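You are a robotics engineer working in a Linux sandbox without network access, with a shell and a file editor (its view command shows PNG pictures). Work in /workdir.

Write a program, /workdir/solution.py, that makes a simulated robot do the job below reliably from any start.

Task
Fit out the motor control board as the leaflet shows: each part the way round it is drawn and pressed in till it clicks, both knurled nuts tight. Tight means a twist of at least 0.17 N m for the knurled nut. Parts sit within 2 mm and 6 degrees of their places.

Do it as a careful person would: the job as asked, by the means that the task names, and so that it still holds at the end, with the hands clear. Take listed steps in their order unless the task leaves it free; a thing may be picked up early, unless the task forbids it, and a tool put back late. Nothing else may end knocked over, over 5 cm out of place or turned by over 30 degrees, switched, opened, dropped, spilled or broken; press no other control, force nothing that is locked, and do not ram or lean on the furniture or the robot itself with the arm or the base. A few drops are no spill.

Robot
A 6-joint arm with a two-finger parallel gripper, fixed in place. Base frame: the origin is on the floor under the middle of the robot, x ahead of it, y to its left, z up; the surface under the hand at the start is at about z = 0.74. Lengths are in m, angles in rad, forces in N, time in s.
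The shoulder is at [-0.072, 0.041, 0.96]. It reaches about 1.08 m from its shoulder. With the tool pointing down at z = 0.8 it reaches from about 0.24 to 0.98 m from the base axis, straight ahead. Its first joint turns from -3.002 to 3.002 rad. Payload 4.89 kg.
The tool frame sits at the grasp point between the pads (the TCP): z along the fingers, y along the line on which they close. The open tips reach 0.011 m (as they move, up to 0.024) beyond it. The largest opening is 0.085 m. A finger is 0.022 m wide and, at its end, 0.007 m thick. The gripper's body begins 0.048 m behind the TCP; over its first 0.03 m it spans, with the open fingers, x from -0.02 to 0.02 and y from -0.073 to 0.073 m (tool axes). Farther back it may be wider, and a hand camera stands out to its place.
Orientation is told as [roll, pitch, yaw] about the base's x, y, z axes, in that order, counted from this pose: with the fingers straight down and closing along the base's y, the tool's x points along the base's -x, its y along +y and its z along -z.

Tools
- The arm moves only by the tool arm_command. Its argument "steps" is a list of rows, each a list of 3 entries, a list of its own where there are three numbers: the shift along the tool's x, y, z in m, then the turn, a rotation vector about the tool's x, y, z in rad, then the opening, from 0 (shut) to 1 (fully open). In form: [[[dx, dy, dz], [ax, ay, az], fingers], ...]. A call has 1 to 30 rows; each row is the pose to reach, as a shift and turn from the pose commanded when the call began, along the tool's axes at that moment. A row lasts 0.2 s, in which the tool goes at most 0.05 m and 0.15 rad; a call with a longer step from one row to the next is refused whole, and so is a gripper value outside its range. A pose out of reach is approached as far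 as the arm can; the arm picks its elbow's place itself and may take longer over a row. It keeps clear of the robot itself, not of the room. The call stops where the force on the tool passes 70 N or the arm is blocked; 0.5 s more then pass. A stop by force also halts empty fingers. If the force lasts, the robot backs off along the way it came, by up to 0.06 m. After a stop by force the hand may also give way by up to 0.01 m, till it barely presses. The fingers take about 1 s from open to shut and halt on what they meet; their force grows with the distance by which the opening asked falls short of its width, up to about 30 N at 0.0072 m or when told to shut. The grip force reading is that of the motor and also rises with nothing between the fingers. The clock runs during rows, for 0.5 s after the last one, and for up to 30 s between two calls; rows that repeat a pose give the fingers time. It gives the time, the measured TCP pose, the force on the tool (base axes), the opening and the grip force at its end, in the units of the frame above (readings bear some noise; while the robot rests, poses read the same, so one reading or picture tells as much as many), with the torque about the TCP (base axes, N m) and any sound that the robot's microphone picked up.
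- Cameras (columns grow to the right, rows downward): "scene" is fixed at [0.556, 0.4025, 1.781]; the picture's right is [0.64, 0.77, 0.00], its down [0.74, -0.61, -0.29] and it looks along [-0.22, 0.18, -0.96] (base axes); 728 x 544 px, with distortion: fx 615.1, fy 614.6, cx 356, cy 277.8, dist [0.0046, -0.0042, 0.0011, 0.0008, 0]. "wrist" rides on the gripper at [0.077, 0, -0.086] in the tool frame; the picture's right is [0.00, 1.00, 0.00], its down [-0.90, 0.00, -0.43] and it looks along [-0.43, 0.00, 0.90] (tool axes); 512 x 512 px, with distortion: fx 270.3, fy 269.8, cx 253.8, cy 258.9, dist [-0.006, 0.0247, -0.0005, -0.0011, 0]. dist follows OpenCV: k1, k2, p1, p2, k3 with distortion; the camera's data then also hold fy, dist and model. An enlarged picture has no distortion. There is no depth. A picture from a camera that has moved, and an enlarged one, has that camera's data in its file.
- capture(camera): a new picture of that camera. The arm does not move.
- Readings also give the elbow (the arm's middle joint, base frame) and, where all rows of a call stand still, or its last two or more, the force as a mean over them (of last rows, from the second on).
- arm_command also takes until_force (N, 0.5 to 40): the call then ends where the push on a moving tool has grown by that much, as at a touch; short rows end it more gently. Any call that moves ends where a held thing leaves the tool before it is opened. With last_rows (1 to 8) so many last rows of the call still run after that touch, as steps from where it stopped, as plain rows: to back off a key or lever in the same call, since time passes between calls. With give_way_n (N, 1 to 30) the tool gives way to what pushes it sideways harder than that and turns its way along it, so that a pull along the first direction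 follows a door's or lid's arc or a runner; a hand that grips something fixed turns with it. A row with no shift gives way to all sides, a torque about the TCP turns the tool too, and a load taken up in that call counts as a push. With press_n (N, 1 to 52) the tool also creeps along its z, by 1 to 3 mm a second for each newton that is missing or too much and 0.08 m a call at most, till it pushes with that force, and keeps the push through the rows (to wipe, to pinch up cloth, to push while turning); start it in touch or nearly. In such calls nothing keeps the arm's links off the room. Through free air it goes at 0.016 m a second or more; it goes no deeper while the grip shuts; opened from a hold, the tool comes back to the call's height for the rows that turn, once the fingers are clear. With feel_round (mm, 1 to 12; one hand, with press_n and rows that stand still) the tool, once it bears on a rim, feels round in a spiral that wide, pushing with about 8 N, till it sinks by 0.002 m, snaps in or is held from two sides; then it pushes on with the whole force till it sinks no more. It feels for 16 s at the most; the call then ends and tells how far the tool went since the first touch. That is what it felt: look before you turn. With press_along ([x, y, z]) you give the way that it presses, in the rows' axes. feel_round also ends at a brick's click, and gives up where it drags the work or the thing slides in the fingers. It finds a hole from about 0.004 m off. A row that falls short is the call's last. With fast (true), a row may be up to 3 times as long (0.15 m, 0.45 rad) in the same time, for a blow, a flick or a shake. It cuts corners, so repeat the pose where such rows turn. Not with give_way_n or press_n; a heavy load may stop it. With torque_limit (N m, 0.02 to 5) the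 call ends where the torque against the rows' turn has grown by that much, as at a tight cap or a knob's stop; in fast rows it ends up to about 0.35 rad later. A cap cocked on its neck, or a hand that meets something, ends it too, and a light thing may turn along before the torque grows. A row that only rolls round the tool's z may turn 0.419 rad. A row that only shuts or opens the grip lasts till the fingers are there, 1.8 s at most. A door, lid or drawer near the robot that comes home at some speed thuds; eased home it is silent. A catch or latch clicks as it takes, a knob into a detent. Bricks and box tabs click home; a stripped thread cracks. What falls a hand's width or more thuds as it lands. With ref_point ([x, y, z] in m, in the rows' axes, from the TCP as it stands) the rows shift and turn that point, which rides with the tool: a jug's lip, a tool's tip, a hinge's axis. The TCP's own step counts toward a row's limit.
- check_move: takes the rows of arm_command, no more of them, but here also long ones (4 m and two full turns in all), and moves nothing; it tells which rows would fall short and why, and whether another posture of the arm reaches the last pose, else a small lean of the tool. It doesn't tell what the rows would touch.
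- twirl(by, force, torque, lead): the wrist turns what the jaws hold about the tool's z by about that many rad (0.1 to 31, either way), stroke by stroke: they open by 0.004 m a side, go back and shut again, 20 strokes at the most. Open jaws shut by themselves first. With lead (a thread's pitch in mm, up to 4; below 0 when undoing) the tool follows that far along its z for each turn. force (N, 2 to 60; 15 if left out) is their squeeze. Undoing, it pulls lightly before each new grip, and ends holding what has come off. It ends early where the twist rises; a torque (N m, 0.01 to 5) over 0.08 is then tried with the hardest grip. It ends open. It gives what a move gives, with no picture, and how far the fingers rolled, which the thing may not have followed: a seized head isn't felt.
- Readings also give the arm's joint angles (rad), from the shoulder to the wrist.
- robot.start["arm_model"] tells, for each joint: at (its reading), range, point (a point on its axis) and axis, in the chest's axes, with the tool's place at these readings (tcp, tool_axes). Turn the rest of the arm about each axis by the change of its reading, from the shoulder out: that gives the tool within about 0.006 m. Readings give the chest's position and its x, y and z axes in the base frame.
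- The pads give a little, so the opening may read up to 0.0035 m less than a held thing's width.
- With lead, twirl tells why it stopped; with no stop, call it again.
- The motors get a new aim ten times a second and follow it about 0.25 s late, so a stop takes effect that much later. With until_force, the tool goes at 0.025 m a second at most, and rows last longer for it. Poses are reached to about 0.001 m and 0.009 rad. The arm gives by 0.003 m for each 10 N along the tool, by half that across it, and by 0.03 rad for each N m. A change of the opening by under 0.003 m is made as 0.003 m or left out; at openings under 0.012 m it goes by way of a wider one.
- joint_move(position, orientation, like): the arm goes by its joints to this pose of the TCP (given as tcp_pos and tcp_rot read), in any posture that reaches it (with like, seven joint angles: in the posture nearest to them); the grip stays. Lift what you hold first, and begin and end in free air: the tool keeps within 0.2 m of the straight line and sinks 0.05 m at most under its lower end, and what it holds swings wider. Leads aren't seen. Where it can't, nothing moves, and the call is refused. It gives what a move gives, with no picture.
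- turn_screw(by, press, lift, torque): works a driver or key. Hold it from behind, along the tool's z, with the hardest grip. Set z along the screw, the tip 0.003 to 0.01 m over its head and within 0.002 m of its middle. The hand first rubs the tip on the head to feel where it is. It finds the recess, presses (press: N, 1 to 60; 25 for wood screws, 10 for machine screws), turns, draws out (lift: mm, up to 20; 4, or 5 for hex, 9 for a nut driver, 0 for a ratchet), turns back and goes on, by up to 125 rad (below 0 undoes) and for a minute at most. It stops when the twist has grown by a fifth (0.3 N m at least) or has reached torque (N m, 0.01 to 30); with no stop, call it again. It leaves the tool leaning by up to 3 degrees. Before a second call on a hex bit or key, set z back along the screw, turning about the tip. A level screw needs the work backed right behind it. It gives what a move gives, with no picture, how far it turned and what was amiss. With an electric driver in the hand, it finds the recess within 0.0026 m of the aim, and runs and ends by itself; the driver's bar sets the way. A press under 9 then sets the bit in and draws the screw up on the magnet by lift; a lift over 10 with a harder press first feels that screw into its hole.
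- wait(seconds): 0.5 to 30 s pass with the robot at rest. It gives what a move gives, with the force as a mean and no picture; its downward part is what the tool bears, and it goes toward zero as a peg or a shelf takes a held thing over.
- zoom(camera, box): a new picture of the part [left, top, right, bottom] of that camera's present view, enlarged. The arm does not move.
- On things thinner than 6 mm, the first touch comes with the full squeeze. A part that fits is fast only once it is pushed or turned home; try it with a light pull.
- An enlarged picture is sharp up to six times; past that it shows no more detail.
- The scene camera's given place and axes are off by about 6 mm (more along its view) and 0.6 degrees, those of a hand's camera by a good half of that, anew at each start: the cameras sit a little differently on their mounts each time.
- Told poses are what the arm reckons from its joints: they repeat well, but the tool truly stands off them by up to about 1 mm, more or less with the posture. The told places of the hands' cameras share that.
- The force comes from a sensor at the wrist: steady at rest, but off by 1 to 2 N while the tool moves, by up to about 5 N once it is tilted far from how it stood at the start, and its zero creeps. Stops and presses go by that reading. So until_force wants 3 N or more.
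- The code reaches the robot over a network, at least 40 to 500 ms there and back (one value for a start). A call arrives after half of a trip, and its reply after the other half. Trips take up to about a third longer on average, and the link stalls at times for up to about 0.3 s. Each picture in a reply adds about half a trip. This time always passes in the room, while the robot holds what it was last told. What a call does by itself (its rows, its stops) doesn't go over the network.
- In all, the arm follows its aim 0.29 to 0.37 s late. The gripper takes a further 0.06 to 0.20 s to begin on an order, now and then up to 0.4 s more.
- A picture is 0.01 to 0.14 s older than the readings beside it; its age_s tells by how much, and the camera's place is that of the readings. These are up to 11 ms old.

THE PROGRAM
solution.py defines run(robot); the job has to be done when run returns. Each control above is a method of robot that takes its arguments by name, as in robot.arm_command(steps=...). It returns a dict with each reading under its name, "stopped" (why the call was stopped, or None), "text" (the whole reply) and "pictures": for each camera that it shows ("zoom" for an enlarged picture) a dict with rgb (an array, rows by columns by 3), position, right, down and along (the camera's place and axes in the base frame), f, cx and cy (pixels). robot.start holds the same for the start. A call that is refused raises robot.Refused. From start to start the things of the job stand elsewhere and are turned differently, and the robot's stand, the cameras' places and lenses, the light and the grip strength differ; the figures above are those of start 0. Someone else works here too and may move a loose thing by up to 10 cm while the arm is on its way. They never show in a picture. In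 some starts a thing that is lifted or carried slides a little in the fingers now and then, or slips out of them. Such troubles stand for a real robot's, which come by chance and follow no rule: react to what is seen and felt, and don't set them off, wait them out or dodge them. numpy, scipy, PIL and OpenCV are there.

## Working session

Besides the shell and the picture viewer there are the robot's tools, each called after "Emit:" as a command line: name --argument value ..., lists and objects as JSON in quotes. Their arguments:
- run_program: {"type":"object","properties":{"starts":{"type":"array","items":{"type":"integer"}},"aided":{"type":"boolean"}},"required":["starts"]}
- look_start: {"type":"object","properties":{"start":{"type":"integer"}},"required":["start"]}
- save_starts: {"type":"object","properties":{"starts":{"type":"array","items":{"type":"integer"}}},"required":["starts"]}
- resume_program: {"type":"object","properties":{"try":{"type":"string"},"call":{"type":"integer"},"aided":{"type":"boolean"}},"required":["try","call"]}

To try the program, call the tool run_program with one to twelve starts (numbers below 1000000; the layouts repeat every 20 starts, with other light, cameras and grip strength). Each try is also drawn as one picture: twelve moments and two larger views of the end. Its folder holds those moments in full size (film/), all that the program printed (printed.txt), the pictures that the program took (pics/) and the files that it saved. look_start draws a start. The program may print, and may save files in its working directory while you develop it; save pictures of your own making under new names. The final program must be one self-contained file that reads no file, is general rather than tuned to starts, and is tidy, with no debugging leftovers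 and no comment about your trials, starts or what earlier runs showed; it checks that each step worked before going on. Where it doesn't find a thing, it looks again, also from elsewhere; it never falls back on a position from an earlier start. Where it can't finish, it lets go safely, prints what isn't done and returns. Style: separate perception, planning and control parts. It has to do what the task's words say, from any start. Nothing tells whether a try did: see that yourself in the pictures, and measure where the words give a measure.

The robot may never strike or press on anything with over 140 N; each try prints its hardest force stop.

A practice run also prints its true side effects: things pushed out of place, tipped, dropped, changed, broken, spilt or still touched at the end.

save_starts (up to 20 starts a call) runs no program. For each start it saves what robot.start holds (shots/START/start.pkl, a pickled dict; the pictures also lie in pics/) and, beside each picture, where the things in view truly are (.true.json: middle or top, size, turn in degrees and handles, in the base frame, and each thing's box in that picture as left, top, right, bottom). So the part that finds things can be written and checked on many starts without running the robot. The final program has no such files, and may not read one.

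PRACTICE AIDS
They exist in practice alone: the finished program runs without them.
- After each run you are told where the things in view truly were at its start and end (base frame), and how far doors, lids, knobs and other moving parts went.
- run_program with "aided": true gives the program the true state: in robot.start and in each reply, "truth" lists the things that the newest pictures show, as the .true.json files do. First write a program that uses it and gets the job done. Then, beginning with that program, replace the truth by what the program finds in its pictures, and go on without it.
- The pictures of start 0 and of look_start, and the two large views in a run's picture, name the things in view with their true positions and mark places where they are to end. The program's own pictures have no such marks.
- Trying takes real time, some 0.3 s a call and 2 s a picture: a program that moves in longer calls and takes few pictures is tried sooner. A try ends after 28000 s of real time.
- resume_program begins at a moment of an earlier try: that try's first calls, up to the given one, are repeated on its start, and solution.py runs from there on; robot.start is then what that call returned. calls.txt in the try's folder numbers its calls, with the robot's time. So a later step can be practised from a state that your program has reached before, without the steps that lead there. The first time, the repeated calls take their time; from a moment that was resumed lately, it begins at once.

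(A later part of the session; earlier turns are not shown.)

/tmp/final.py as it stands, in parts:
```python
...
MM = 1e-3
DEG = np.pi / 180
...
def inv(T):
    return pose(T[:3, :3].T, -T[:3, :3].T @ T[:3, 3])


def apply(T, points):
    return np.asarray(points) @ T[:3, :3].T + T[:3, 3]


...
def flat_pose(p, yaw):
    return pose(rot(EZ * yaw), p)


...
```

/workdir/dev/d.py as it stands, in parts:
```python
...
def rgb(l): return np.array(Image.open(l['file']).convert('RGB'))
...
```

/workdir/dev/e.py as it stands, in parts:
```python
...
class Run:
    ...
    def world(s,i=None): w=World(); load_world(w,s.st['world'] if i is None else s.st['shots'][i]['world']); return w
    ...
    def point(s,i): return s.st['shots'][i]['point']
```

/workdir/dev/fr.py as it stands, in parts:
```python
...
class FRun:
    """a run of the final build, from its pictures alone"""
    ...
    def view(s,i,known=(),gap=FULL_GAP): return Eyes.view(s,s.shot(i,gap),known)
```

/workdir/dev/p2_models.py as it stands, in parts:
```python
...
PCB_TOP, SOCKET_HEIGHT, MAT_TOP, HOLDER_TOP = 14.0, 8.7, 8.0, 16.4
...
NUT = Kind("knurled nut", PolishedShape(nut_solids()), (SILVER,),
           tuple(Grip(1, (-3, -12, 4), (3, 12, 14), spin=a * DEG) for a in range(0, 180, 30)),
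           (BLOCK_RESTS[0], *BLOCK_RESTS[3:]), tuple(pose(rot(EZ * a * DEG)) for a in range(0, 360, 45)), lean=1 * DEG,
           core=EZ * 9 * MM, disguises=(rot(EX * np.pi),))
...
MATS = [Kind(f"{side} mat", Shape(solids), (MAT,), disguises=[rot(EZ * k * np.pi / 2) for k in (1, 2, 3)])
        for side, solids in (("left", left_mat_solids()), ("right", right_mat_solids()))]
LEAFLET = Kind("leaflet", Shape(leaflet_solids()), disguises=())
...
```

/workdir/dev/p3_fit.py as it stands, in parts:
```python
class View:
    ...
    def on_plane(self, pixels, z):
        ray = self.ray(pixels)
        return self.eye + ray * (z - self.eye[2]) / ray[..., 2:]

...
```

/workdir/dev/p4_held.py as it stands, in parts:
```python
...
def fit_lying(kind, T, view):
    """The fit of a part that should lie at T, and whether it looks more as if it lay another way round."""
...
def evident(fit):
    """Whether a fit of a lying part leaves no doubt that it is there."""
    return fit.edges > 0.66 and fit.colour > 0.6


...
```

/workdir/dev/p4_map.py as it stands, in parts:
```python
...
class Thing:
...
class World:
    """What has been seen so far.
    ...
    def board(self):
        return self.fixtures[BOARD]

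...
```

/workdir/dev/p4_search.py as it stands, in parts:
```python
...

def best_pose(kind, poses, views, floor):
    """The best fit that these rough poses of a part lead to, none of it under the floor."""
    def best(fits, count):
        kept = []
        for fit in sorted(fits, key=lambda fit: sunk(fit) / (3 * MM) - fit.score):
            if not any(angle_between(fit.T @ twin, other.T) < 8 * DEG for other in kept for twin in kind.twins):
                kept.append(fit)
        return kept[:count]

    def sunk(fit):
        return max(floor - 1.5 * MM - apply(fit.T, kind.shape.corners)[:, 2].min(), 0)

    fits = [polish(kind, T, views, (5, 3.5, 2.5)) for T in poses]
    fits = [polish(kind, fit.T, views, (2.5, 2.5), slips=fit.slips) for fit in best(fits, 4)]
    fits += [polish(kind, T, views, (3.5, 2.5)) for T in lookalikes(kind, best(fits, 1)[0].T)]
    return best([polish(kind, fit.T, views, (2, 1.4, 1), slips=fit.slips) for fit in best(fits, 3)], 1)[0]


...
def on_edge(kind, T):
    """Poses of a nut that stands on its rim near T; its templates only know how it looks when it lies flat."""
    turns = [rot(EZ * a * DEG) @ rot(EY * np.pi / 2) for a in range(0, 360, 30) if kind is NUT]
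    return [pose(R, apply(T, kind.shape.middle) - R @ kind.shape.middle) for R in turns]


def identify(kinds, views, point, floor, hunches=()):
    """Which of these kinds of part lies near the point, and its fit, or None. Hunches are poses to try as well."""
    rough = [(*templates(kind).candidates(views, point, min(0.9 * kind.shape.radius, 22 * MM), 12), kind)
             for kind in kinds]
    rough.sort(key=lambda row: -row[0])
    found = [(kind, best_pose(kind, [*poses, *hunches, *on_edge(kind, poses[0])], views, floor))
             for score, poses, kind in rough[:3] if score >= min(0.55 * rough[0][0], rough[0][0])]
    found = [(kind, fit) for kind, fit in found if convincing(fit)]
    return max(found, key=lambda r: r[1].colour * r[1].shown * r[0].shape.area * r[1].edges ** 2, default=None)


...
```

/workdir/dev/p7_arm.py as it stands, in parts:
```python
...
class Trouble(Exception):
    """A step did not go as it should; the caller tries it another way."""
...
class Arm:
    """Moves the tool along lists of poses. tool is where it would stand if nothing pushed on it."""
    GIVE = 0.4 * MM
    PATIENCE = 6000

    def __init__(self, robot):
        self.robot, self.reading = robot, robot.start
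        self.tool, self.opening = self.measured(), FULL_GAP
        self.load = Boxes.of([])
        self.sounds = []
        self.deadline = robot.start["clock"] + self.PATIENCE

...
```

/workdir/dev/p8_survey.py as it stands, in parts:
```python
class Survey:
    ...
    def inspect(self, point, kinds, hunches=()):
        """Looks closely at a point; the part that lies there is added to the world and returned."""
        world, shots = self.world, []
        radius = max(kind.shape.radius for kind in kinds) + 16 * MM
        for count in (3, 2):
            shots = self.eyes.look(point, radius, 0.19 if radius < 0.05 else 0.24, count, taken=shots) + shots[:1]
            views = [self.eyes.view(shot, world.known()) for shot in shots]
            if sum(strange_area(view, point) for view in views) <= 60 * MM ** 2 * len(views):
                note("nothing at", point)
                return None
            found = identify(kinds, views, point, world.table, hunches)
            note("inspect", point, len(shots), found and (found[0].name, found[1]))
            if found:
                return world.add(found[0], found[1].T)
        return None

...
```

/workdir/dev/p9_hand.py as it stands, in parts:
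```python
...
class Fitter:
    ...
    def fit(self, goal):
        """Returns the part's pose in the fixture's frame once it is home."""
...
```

View /tmp/a.png

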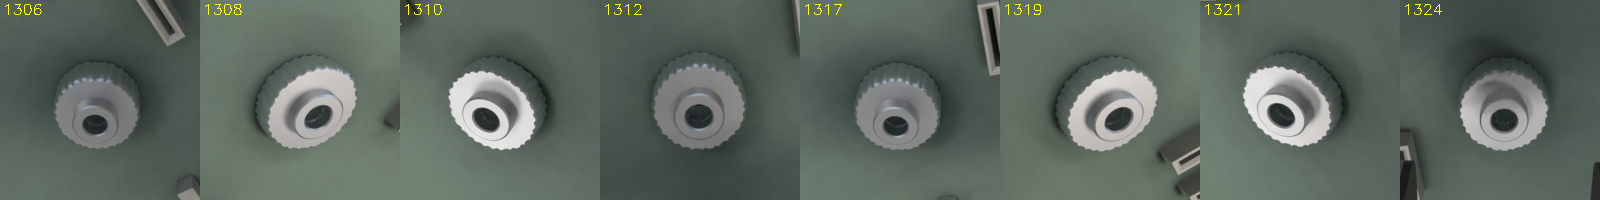

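```bash
cd /workdir/dev; grep -n -A22 "^def left_mat_solids" p2_models.py; grep -n -B1 -A14 "^def right_mat_solids" p2_models.py;  grep -n -A70 "^class World" p5_space.py; grep -n -A18 "^class Thing" p5_space.py; grep -n "doubt" p5_space.py p6_grasp.py; grep -n -A40 "def relocate" p6_grasp.py; cat pb_run.py
```

```text
113:def left_mat_solids():
114-    solids = mat_solids() + sockets(-45, 68.4, 46.7, 5.1, 15.2, MAT_TOP, WHITE)
115-    for i in range(4):
116-        solids += sockets(56 * i - 84, 4.4, 22.3, 10.7, 0, MAT_TOP, WHITE, i == 2)
117-        solids += sockets(56 * i - 84, -62, 23.1, 5.1, 12.7, MAT_TOP, WHITE, i == 1)
118-    return solids + sockets(*RADIO_HOLDER, 23.1, 5.1, 0, MAT_TOP, WHITE)
119-
120-
121-def right_mat_solids():
122-    solids = mat_solids() + sockets(-78, -5, 20.45, 5.1, 16, MAT_TOP, WHITE, True)
123-    for place in FUSE_HOLDERS:
124-        solids += sockets(*place, 18.6, 5.1, 0, MAT_TOP, WHITE)
125-    return solids + [block(x, 66, 6, 24, MAT_TOP, MAT_TOP + 7, WHITE) for x in (-45, 45)]
126-
127-
128-def leaflet_solids():
129-    """A card folded like a tent; its front foot runs along x through the origin."""
130-    def at(x, up, side):
131-        return x, 138 + side * 138 * (1 - up), 265 * up
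132-
133-    xs, ups = np.linspace(-210, 210, 7), np.linspace(0, 1, 6)
134-    quads = [[at(a, c, -1), at(b, c, -1), at(b, d, -1), at(a, d, -1)]
135-             for a, b in zip(xs, xs[1:]) for c, d in zip(ups, ups[1:])]
120-
121:def right_mat_solids():
122-    solids = mat_solids() + sockets(-78, -5, 20.45, 5.1, 16, MAT_TOP, WHITE, True)
123-    for place in FUSE_HOLDERS:
124-        solids += sockets(*place, 18.6, 5.1, 0, MAT_TOP, WHITE)
125-    return solids + [block(x, 66, 6, 24, MAT_TOP, MAT_TOP + 7, WHITE) for x in (-45, 45)]
126-
127-
128-def leaflet_solids():
129-    """A card folded like a tent; its front foot runs along x through the origin."""
130-    def at(x, up, side):
131-        return x, 138 + side * 138 * (1 - up), 265 * up
132-
133-    xs, ups = np.linspace(-210, 210, 7), np.linspace(0, 1, 6)
134-    quads = [[at(a, c, -1), at(b, c, -1), at(b, d, -1), at(a, d, -1)]
135-             for a, b in zip(xs, xs[1:]) for c, d in zip(ups, ups[1:])]
170:    def relocate(self):
171-        """A move by any hold that takes the part to a free spot, as it lies or tipped so that it falls over."""
172-        down = -self.start[2, :3]
173-        sides = [unit(np.cross(down, axis)) for axis in np.eye(3)[np.argsort(np.abs(down))[:2]]]
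174-        goals = [Goal(AS_IT_LIES, down=down)]
175-        goals += [Goal(TIPPED, down=rot(s * side * 50 * DEG) @ down) for side in sides for s in (-1, 1)]
176-        return self._best(self.start, goals, [*self._grips(self.start), *pinches(self.kind, self.start)], True)
177-
178-    def _grips(self, T):
179-        return [holds_on(self.kind.shape, grip, T) for grip in self.kind.grips]
180-
181-    def put_away(self, hold, width):
182-        """A goal on the table at which the part can be let go as it is held now, or None."""
183-        hand, down = hand_boxes(opened(width, 8 * MM), width), hold[:3, 2]
184-        for goal in sorted(self.rests, key=lambda goal: self._end_costs(goal, hold[None], hand)[0]):
185-            if np.isfinite(self._end_costs(goal, hold[None], hand)[0]):
186-                for _, T in self._free_poses(goal, hold, width):
187-                    return Goal(goal.turns_left, T=T)
188-        for drop in np.array([0, 4, 10, 20]) * MM:
189-            for _, T in self._free_poses(Goal(TIPPED, down=down), hold, width, drop):
190-                return Goal(TIPPED, T=T)
191-        return None
192-
193-    def _end_costs(self, goal, holds, hand):
194-        if goal.fixture:
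195-            tools = goal.T @ holds
196-            lean, camera_low = lean_of(tools), np.maximum(-tools[:, 2, 0], 0)
197-            steepness = unit((holds @ MOUNT)[:, :3, 3] - self.kind.shape.middle)[:, 2]
198-            costs = (1.5 * lean + (2 if goal.turns_left < 0 else 6) * camera_low
199-                     + 15 * np.maximum(steepness - np.cos(32 * DEG), 0))
200-            costs = np.where((lean <= self.kind.lean) & (steepness < np.cos(20 * DEG)), costs, np.inf)
201-        else:
202-            tools = rest_pose(self.kind.shape, goal.down, np.zeros(3), 0) @ holds
203-            costs = awkwardness(tools) + crowding(hand.at(tools).lowest())
204-        return costs + 6 * (1 + goal.turns_left)
205-
206-    def _options(self, T, goals, grips):
207-        """Batches of (costs, holds, width, opening, goal), with the costs that are known without looking round."""
208-        for holds, costs, width in grips:
209-            hand = hand_boxes(opened(width, 5 * MM), width)
210-            keep = hand.at(T @ holds).lowest() > self.space.floor + 0.5 * MM


def run(robot):
    job = Job(robot)
    try:
        job.look_round()
        job.fit_parts()
    except (*MISHAPS, Stuck) as trouble:
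        print(f"Stopped, since {trouble}.")
    job.withdraw()
    undone = job.undone()
    print(f"Not fitted: {', '.join(undone)}." if undone else "All parts are home and both nuts are tight.")
```

```bash
cd /workdir/dev; grep -n "class World\|class Thing\|\.doubt" p*.py; f=$(grep -l "class World" p*.py); grep -A62 "^class Thing" $f; grep -n -A6 "^def mat_solids" p2_models.py; grep -n -A14 "^def sockets" p2_models.py; grep -n -A32 "^class Space" p5_space.py; cat /workdir/runs/038_start129/printed.txt | uniq -c | tail -20
```

```text
p4_map.py:4:class Thing:
p4_map.py:15:        return Boxes(boxes.centre, boxes.axes, boxes.half + self.doubt).at(self.T)
p4_map.py:18:class World:
p8_survey.py:26:        self.world.board.doubt, self.shots = 0.0, []
p8_survey.py:127:            for shot in () if thing.doubt else self.eyes.look(thing.middle, thing.kind.shape.radius + 16 * MM, 0.19):
p9_hand.py:26:                thing.doubt = 5 * MM
p9_hand.py:54:            thing.doubt = 5 * MM
p9_hand.py:61:            thing.doubt = 2 * MM
p9_hand.py:73:            thing.doubt = 2 * MM
p9_hand.py:136:        thing.doubt = 5 * MM * (blind or abs(early) > 2 * MM)
p9_hand.py:204:                self.world.board.doubt = 1 * MM
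p9_hand.py:249:        self.world.add(self.kind, shifted(self.seat, (height or 0) * EZ)).doubt = 2 * MM
pa_job.py:43:            world.add(PLACES[number][0], T).doubt = 2 * MM
pa_job.py:59:                    self.world.board.doubt = 1 * MM
pa_job.py:69:        for thing in [thing for thing in world.loose if thing.doubt and thing.kind is kind]:
pa_job.py:101:            thing.doubt = 2 * MM
pa_job.py:111:        if world.board.doubt:
class Thing:
    kind: Kind
    T: np.ndarray
    doubt: float = 0.0

    @property
    def middle(self):
        return apply(self.T, self.kind.shape.middle)

    def boxes(self):
        boxes = leaflet_boxes() if self.kind is LEAFLET else Boxes.of(self.kind.shape.boxes)
        return Boxes(boxes.centre, boxes.axes, boxes.half + self.doubt).at(self.T)


class World:
    """What has been seen so far.

    seated maps the number of a place on the board to the part's pose there; spots are free points on the table.
    """

    def __init__(self):
        self.table = TABLE_HEIGHT
        self.fixtures, self.loose, self.seated = {}, [], {}
        self.clutter, self.spots = Boxes.of([]), []

    @property
    def board(self):
        return self.fixtures[BOARD]

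    def things(self, *without):
        """All things but the given ones, which for parts on the board are given by number."""
        mounted = [Thing(PLACES[n][0], self.board.T @ T) for n, T in self.seated.items() if n not in without]
        return [thing for thing in (*self.fixtures.values(), *mounted, *self.loose) if thing not in without]

    def holders(self, kind):
        return [Thing(holder, self.fixtures[mat].T @ T)
                for holder, mat, T in HOLDERS.get(kind, ()) if mat in self.fixtures]

    def known(self, *without):
        return [(thing.kind.shape, thing.T) for thing in self.things(*without)]

    def add(self, kind, T):
        """Adds a loose part; one that all but touches the table or a mat is taken to lie on it."""
        low = apply(T, kind.shape.corners)[:, 2].min() - self.table
        rise = min((-low, MAT_TOP * MM - low), key=abs)
        T = shifted(T, EZ * rise * (abs(rise) < 1.5 * MM))
        self.loose.append(Thing(kind, levelled(T) if kind is NUT else T))
        return self.loose[-1]

    def missing(self):
        """The kinds of which a part has yet to be found."""
        seen = [thing.kind for thing in self.things()]
        return [kind for kind in PART_KINDS if seen.count(kind) < sum(k is kind for k, _ in PLACES)]


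class TableMap:
    """A grid on the table, and what some views from above show in each of its cells."""
    PITCH = 4 * MM

    def __init__(self, views, centre, reach, table):
        self.views, self.table = views, table
        steps = np.arange(-reach, reach, self.PITCH)
        xs, ys = np.meshgrid(centre[0] + steps, centre[1] + steps)
109:def mat_solids():
110-    return [block(0, 0, 240, 220, 0, MAT_TOP, MAT), decal(rectangle(0, -103, 90, 9), MAT_TOP, WHITE)]
111-
112-
113-def left_mat_solids():
114-    solids = mat_solids() + sockets(-45, 68.4, 46.7, 5.1, 15.2, MAT_TOP, WHITE)
115-    for i in range(4):
83:def sockets(x, y, length, width, rows, z, material, turned=False):
84-    """One socket, or two that lie the given distance apart."""
85-    places = [(x + d, y, width, length) if turned else (x, y + d, length, width) for d in {-rows / 2, rows / 2}]
86-    return [socket(*place, z, z + SOCKET_HEIGHT, material, 1.86, 0.86) for place in places]
87-
88-
89-def board_solids():
90-    z = PCB_TOP
91-    solids = [prism(rounded(0, 0, 210, 140, 7), 0, 8, BLACK), block(0, 0, 196, 124, z - 1.6, z, PCB)]
92-    solids += sockets(-56, -38, 46.7, 5.1, 15.2, z, BLACK) + sockets(8, -38, 23.1, 5.1, 0, z, BLACK)
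93-    solids += sockets(72, -41, 20.45, 5.1, 16, z, BLACK)
94-    marks = [(-84, -38, 3.7, 8.1, WHITE), (8, -46, 16.2, 4.2, WHITE), (72, -58.5, 24.2, 4.2, WHITE)]
95-    for x in COLUMNS:
96-        solids += sockets(x, 6, 23.1, 5.1, 12.7, z, BLACK) + sockets(x, 44, 22.3, 10.7, 0, z, GREEN)
97-        marks += [(x - 14.7, 6, 3.7, 8.1, WHITE), (x, 53.5, 21.1, 3, ORANGE)]
150:class Space:
151-    """What the arm has to keep clear of."""
152-
153-    def __init__(self, world, without=(), headroom=0.0):
154-        self.floor = world.table + headroom
155-        self.boxes = sum((thing.boxes() for thing in world.things(*without)), world.clutter)
156-
157-    def room(self, tools, hand, most=10 * MM, strain=3):
158-        """The gap round hand and arm at each tool pose; negative where they collide or cannot reach.
159-
160-        Being near the arm's limits counts as a gap of strain times the distance from them.
161-        """
162-        tools = np.reshape(tools, (-1, 4, 4))
163-        _, arm, slack = arm_posture(tools)
164-        gap = np.minimum(strain * (slack + 2 * MM) - 6 * MM, most)
165-        reached = np.flatnonzero(gap > -0.01)
166-        for part in np.array_split(reached, len(reached) // 100 + 1) if len(reached) else ():
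167-            boxes = hand.at(tools[part]) + Boxes(arm.centre[part], arm.axes[part], arm.half)
168-            gap[part] = np.min([gap[part], boxes.lowest() - self.floor, boxes.clearance(self.boxes, most)], 0)
169-        return gap
170-
171-
172-def swing_and_spin(T):
173-    """A tool's orientation as a lean (rotation vector) after a spin about the vertical."""
174-    swing = turn_onto(-EZ, T[:3, 2])
175-    return rotvec(swing), yaw_of(swing.T @ T[:3, :3] @ DOWN)
176-
177-
178-def line(A, B, step=0.04, turn=0.12):
179-    """Poses on the straight way from A to B, without A."""
180-    spin = rotvec(B[:3, :3] @ A[:3, :3].T)
181-    n = int(np.ceil(max(distance_between(A, B) / step, np.linalg.norm(spin) / turn, 0.5)))
182-    return [pose(rot(spin * s) @ A[:3, :3], A[:3, 3] + s * (B - A)[:3, 3]) for s in np.arange(1, n + 1) / n]
      2 Trouble with the motor driver: the part slipped from the fingers.
      1 Trouble with the radio card: the part slipped from the fingers.
      1 Trouble with the processor card: the part slipped from the fingers.
      1 Trouble with the red fuse: the part slipped from the fingers.
      1 Trouble with the red fuse: the part does not lie as it did.
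     38 Trouble with the red fuse: there is no way to take the red fuse.
      1 Not fitted: red fuse, fan bridge, knurled nut, knurled nut.
```

```bash
cd /workdir/dev; export OMP_NUM_THREADS=1; mkdir -p old6; cp p*.py old6/; python3 - <<'E'
import re
def sub(f,a,b):
    s=open(f).read(); assert s.count(a)==1,(f,a,s.count(a)); open(f,'w').write(s.replace(a,b))
sub('p4_map.py','''    def add(self, kind, T):''','''    def ground(self, points):
        """The height of the table, or of the mat that lies on it, under each point."""
        heights = np.full(len(points), self.table)
        for mat in filter(None, map(self.fixtures.get, MATS)):
            over = np.abs(apply(inv(mat.T), points)[:, :2]) < mat.kind.shape.high[:2] - 4 * MM
            heights[over.all(1)] = self.table + MAT_TOP * MM
        return heights

    def add(self, kind, T):''')
sub('p4_search.py','def best_pose(kind, poses, views, floor):','def best_pose(kind, poses, views, ground):')
sub('p4_search.py','none of it under the floor.','none of it sunk into the ground.')
sub('p4_search.py','''        return max(floor - 1.5 * MM - apply(fit.T, kind.shape.corners)[:, 2].min(), 0)''','''        corners = apply(fit.T, kind.shape.corners)
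        return max((ground(corners) - corners[:, 2]).max() - 1.5 * MM, 0)''')
sub('p4_search.py','def identify(kinds, views, point, floor, hunches=()):','def identify(kinds, views, point, ground, hunches=()):')
sub('p4_search.py','*on_edge(kind, poses[0])], views, floor))','*on_edge(kind, poses[0])], views, ground))')
sub('p8_survey.py','identify(kinds, views, point, world.table, hunches)','identify(kinds, views, point, world.ground, hunches)')
sub('pa_job.py','''            thing.doubt = 2 * MM
        raise Trouble(f"there is no way''','''            thing.doubt = 2 * MM
        leaflet = world.fixtures[LEAFLET]
        leaflet.doubt = max(leaflet.doubt / 2, 2 * MM)  # the next plan may pass closer to it
        raise Trouble(f"there is no way''')
E
grep -n "best_pose\|identify(" p*.py
for d in /workdir/runs/038_start*; do echo $d $(tail -1 $d/calls.txt | cut -c1-60); done
cat > t_n126.py <<'E'
exec(open('/workdir/dev/fr.py').read())
r=FRun('038_start126',0.638,0.435,-90); table=r.board[2,3]
def aim(i):
    v=r.view(i); h,w=v.rgb.shape[:2]; return v.on_plane(np.array([w/2,h/2]),table+.012)
w=World(); w.table=table; w.fixtures[MATS[1]]=Thing(MATS[1],flat_pose([.64,.21,table],-90*DEG))
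print(MATS[0].shape.high,MATS[1].shape.high,w.ground(np.array([[.66,.23,0],[.3,.3,0]])))
for g in ([1306,1308,1310],[1317,1319,1321],[1348,1352,1355],[1362,1364,1367],[1374,1376,1379]):
    pt=np.mean([aim(i) for i in g],0); vs=[r.view(i) for i in g]
    f=identify([NUT],vs,pt,w.ground); T=f[1].T; print(g,T[2,2],apply(T,NUT.shape.corners)[:,2].min()-table)
    w.loose=[]; t=w.add(NUT,T); print(apply(t.T,NUT.shape.corners)[:,2].min()-table)
    for s in (1312,1324,1381):
        ft,tn=fit_lying(NUT,t.T,r.view(s)); print('  turned',tn,'evident',evident(ft))
E
cat e.py | head -12; cat mk.sh; timeout 200 python3 t_n126.py 2>&1 | cut -c1-200
```

```text
p4_search.py:89:def best_pose(kind, poses, views, ground):
p4_search.py:124:def identify(kinds, views, point, ground, hunches=()):
p4_search.py:129:    found = [(kind, best_pose(kind, [*poses, *hunches, *on_edge(kind, poses[0])], views, ground))
p8_survey.py:176:            found = identify(kinds, views, point, world.ground, hunches)
/workdir/runs/038_start120 1046 2442.5 s arm_command
/workdir/runs/038_start121 1101 2439.9 s arm_command
/workdir/runs/038_start122 1113 2845.5 s arm_command
/workdir/runs/038_start123 1202 2752.7 s arm_command
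/workdir/runs/038_start124 1043 2260.0 s arm_command
/workdir/runs/038_start125 1084 2461.8 s arm_command
/workdir/runs/038_start126 2661 6005.7 s arm_command
/workdir/runs/038_start127 1221 3030.5 s arm_command
/workdir/runs/038_start128 1056 2329.6 s arm_command
/workdir/runs/038_start129 1357 2918.7 s arm_command
/workdir/runs/038_start130 1118 2653.1 s arm_command
/workdir/runs/038_start131 1071 2263.2 s arm_command
import os,sys; os.chdir('/workdir/dev'); sys.path.insert(0,'/workdir/dev')
from d import *
ex(open('/workdir/dev/base.txt').read()+' dbg t_dev',globals())
np.set_printoptions(precision=2,suppress=True,linewidth=170)
class Run:
    def __init__(s,name):
        s.dir=glob.glob(f'/workdir/runs/{name}*')[0] if not os.path.exists(f'/workdir/runs/{name}') else f'/workdir/runs/{name}'; s.st=pickle.load(open(s.dir+'/state.pkl','rb')); s.files=sorted(glob.glob(s.dir+'/pics/*_zoom.png'),key=lambda f:int(os.path.basename(f).split('_')[0])); s.n=len(s.st['shots']); s.files=s.files[len(s.files)-s.n:]
        s.mount,s.gains=s.st['mount'],s.st['gains']
    def shot(s,i): d=s.st['shots'][i]; return Shot(np.array(Image.open(s.files[i]).convert('RGB')),d['tool'],d['lens'],d['gap'])
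    def world(s,i=None): w=World(); load_world(w,s.st['world'] if i is None else s.st['shots'][i]['world']); return w
    def view(s,i,known=None): return Eyes.view(s,s.shot(i),s.world(i).known() if known is None else known)
    def point(s,i): return s.st['shots'][i]['point']
#!/bin/bash
cd /workdir/dev; for f in "$@"; do cat $f.py; done > /workdir/solution.py
[0.12 0.11 0.02] [0.12 0.11 0.02] [0.75 0.74]
[1306, 1308, 1310] -0.9999941912221455 0.0065049123043825485
0.007999877822693291
[p0 c0 t0] sight fit(s6.79 c2.81 e0.85 sh1.21 [659.67 229.48 761.7 ] tilt 178) [ 0.29  0.26 -0.4 ] 2.01 -1.07
  turned False evident True
[p0 c0 t0] sight fit(s6.67 c2.80 e0.82 sh1.21 [659.36 228.08 761.33] tilt 178) [-0.02 -1.14 -0.76] 1.90 -0.40
  turned False evident True
[p0 c0 t0] sight fit(s6.83 c2.84 e0.84 sh1.21 [658.99 229.23 761.9 ] tilt 178) [-0.39  0.01 -0.2 ] 1.74 -0.31
  turned False evident True
[1317, 1319, 1321] -0.9999890268127067 0.006382163881315184
0.006382125600683741
[p0 c0 t0] sight fit(s6.84 c2.82 e0.85 sh1.21 [659.89 229.45 761.17] tilt 178) [0.48 0.22 0.68] 1.93 -1.21
  turned False evident True
[p0 c0 t0] sight fit(s6.75 c2.81 e0.83 sh1.22 [659.09 228.1  760.75] tilt 178) [-0.32 -1.12  0.26] 1.87 -0.56
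  turned False evident True
[p0 c0 t0] sight fit(s6.79 c2.85 e0.83 sh1.21 [659.2 229.5 761.2] tilt 178) [-0.21  0.27  0.7 ] 1.80 -0.26
  turned False evident True
[1348, 1352, 1355] -0.9999977531581732 0.006442856094067917
0.006442844791174851
[p0 c0 t0] sight fit(s6.84 c2.82 e0.86 sh1.21 [659.89 229.45 761.16] tilt 178) [-0.18  0.68  0.64] 1.73 -1.20
  turned False evident True
[p0 c0 t0] sight fit(s6.73 c2.81 e0.83 sh1.21 [659.11 228.1  760.82] tilt 178) [-0.96 -0.67  0.3 ] 2.08 -0.54
  turned False evident True
[p0 c0 t0] sight fit(s6.78 c2.85 e0.83 sh1.21 [659.19 229.49 761.22] tilt 178) [-0.89  0.72  0.7 ] 1.83 -0.24
  turned False evident True
[1362, 1364, 1367] -0.9999927194863016 0.006666442369783199
0.0079997231171961
[p0 c0 t0] sight fit(s6.80 c2.81 e0.85 sh1.21 [659.69 229.47 761.66] tilt 178) [-0.01  0.92 -0.44] 1.96 -1.07
  turned False evident True
[p0 c0 t0] sight fit(s6.71 c2.80 e0.82 sh1.22 [659.37 228.09 761.35] tilt 178) [-0.33 -0.46 -0.75] 2.02 -0.49
  turned False evident True
[p0 c0 t0] sight fit(s6.88 c2.84 e0.86 sh1.21 [658.99 229.25 761.87] tilt 178) [-0.7   0.7  -0.23] 1.86 -0.38
  turned False evident True
[1374, 1376, 1379] -0.9999615934244992 0.006291676461339657
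0.006290781516998689
[p0 c0 t0] sight fit(s6.85 c2.82 e0.86 sh1.21 [659.89 229.44 761.2 ] tilt 178) [-0.05  0.59  0.74] 1.50 -1.25
  turned False evident True
[p0 c0 t0] sight fit(s6.76 c2.81 e0.84 sh1.22 [659.08 228.11 760.73] tilt 178) [-0.85 -0.74  0.28] 2.07 -0.67
  turned False evident True
[p0 c0 t0] sight fit(s6.81 c2.85 e0.84 sh1.21 [659.21 229.51 761.15] tilt 178) [-0.72  0.66  0.7 ] 1.60 -0.29
  turned False evident True
```

```bash
cd /workdir/dev; export OMP_NUM_THREADS=1; sed -i 's/PATIENCE = 6000/PATIENCE = 4400/' p7_arm.py; python3 final.py; diff final_v3.py ../solution.py; cp ../solution.py final_v4.py; cd /workdir; python3 -c "
import solution as s, numpy as np
w=s.World(); print(w.ground(np.zeros((2,3))))
w.fixtures[s.MATS[0]]=s.Thing(s.MATS[0],s.flat_pose([0,0,.74],0.3)); print(w.ground(np.array([[0,0,0],[.5,0,0.]])))
"; python3 -m pyflakes solution.py 2>&1 | head
```

```text
unused globals ['_']
unused local look {'T'}
unused local clarity {'T'}
unused attrs []
lines 2765 longest 120
924,925c924,925
< def best_pose(kind, poses, views, floor):
<     """The best fit that these rough poses of a part lead to, none of it under the floor."""
---
> def best_pose(kind, poses, views, ground):
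>     """The best fit that these rough poses of a part lead to, none of it sunk into the ground."""
934c934,935
<         return max(floor - 1.5 * MM - apply(fit.T, kind.shape.corners)[:, 2].min(), 0)
---
>         corners = apply(fit.T, kind.shape.corners)
>         return max((ground(corners) - corners[:, 2]).max() - 1.5 * MM, 0)
958c959
< def identify(kinds, views, point, floor, hunches=()):
---
> def identify(kinds, views, point, ground, hunches=()):
963c964
<     found = [(kind, best_pose(kind, [*poses, *hunches, *on_edge(kind, poses[0])], views, floor))
---
>     found = [(kind, best_pose(kind, [*poses, *hunches, *on_edge(kind, poses[0])], views, ground))
1118a1120,1127
>     def ground(self, points):
>         """The height of the table, or of the mat that lies on it, under each point."""
>         heights = np.full(len(points), self.table)
>         for mat in filter(None, map(self.fixtures.get, MATS)):
>             over = np.abs(apply(inv(mat.T), points)[:, :2]) < mat.kind.shape.high[:2] - 4 * MM
>             heights[over.all(1)] = self.table + MAT_TOP * MM
>         return heights
> 
1900c1909
<     PATIENCE = 6000
---
>     PATIENCE = 4400
2242c2251
<             found = identify(kinds, views, point, world.table, hunches)
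---
>             found = identify(kinds, views, point, world.ground, hunches)
2700a2710,2711
>         leaflet = world.fixtures[LEAFLET]
>         leaflet.doubt = max(leaflet.doubt / 2, 2 * MM)  # the next plan may pass closer to it
[0.74 0.74]
[0.748 0.74 ]
python3.13: No module named pyflakes
```

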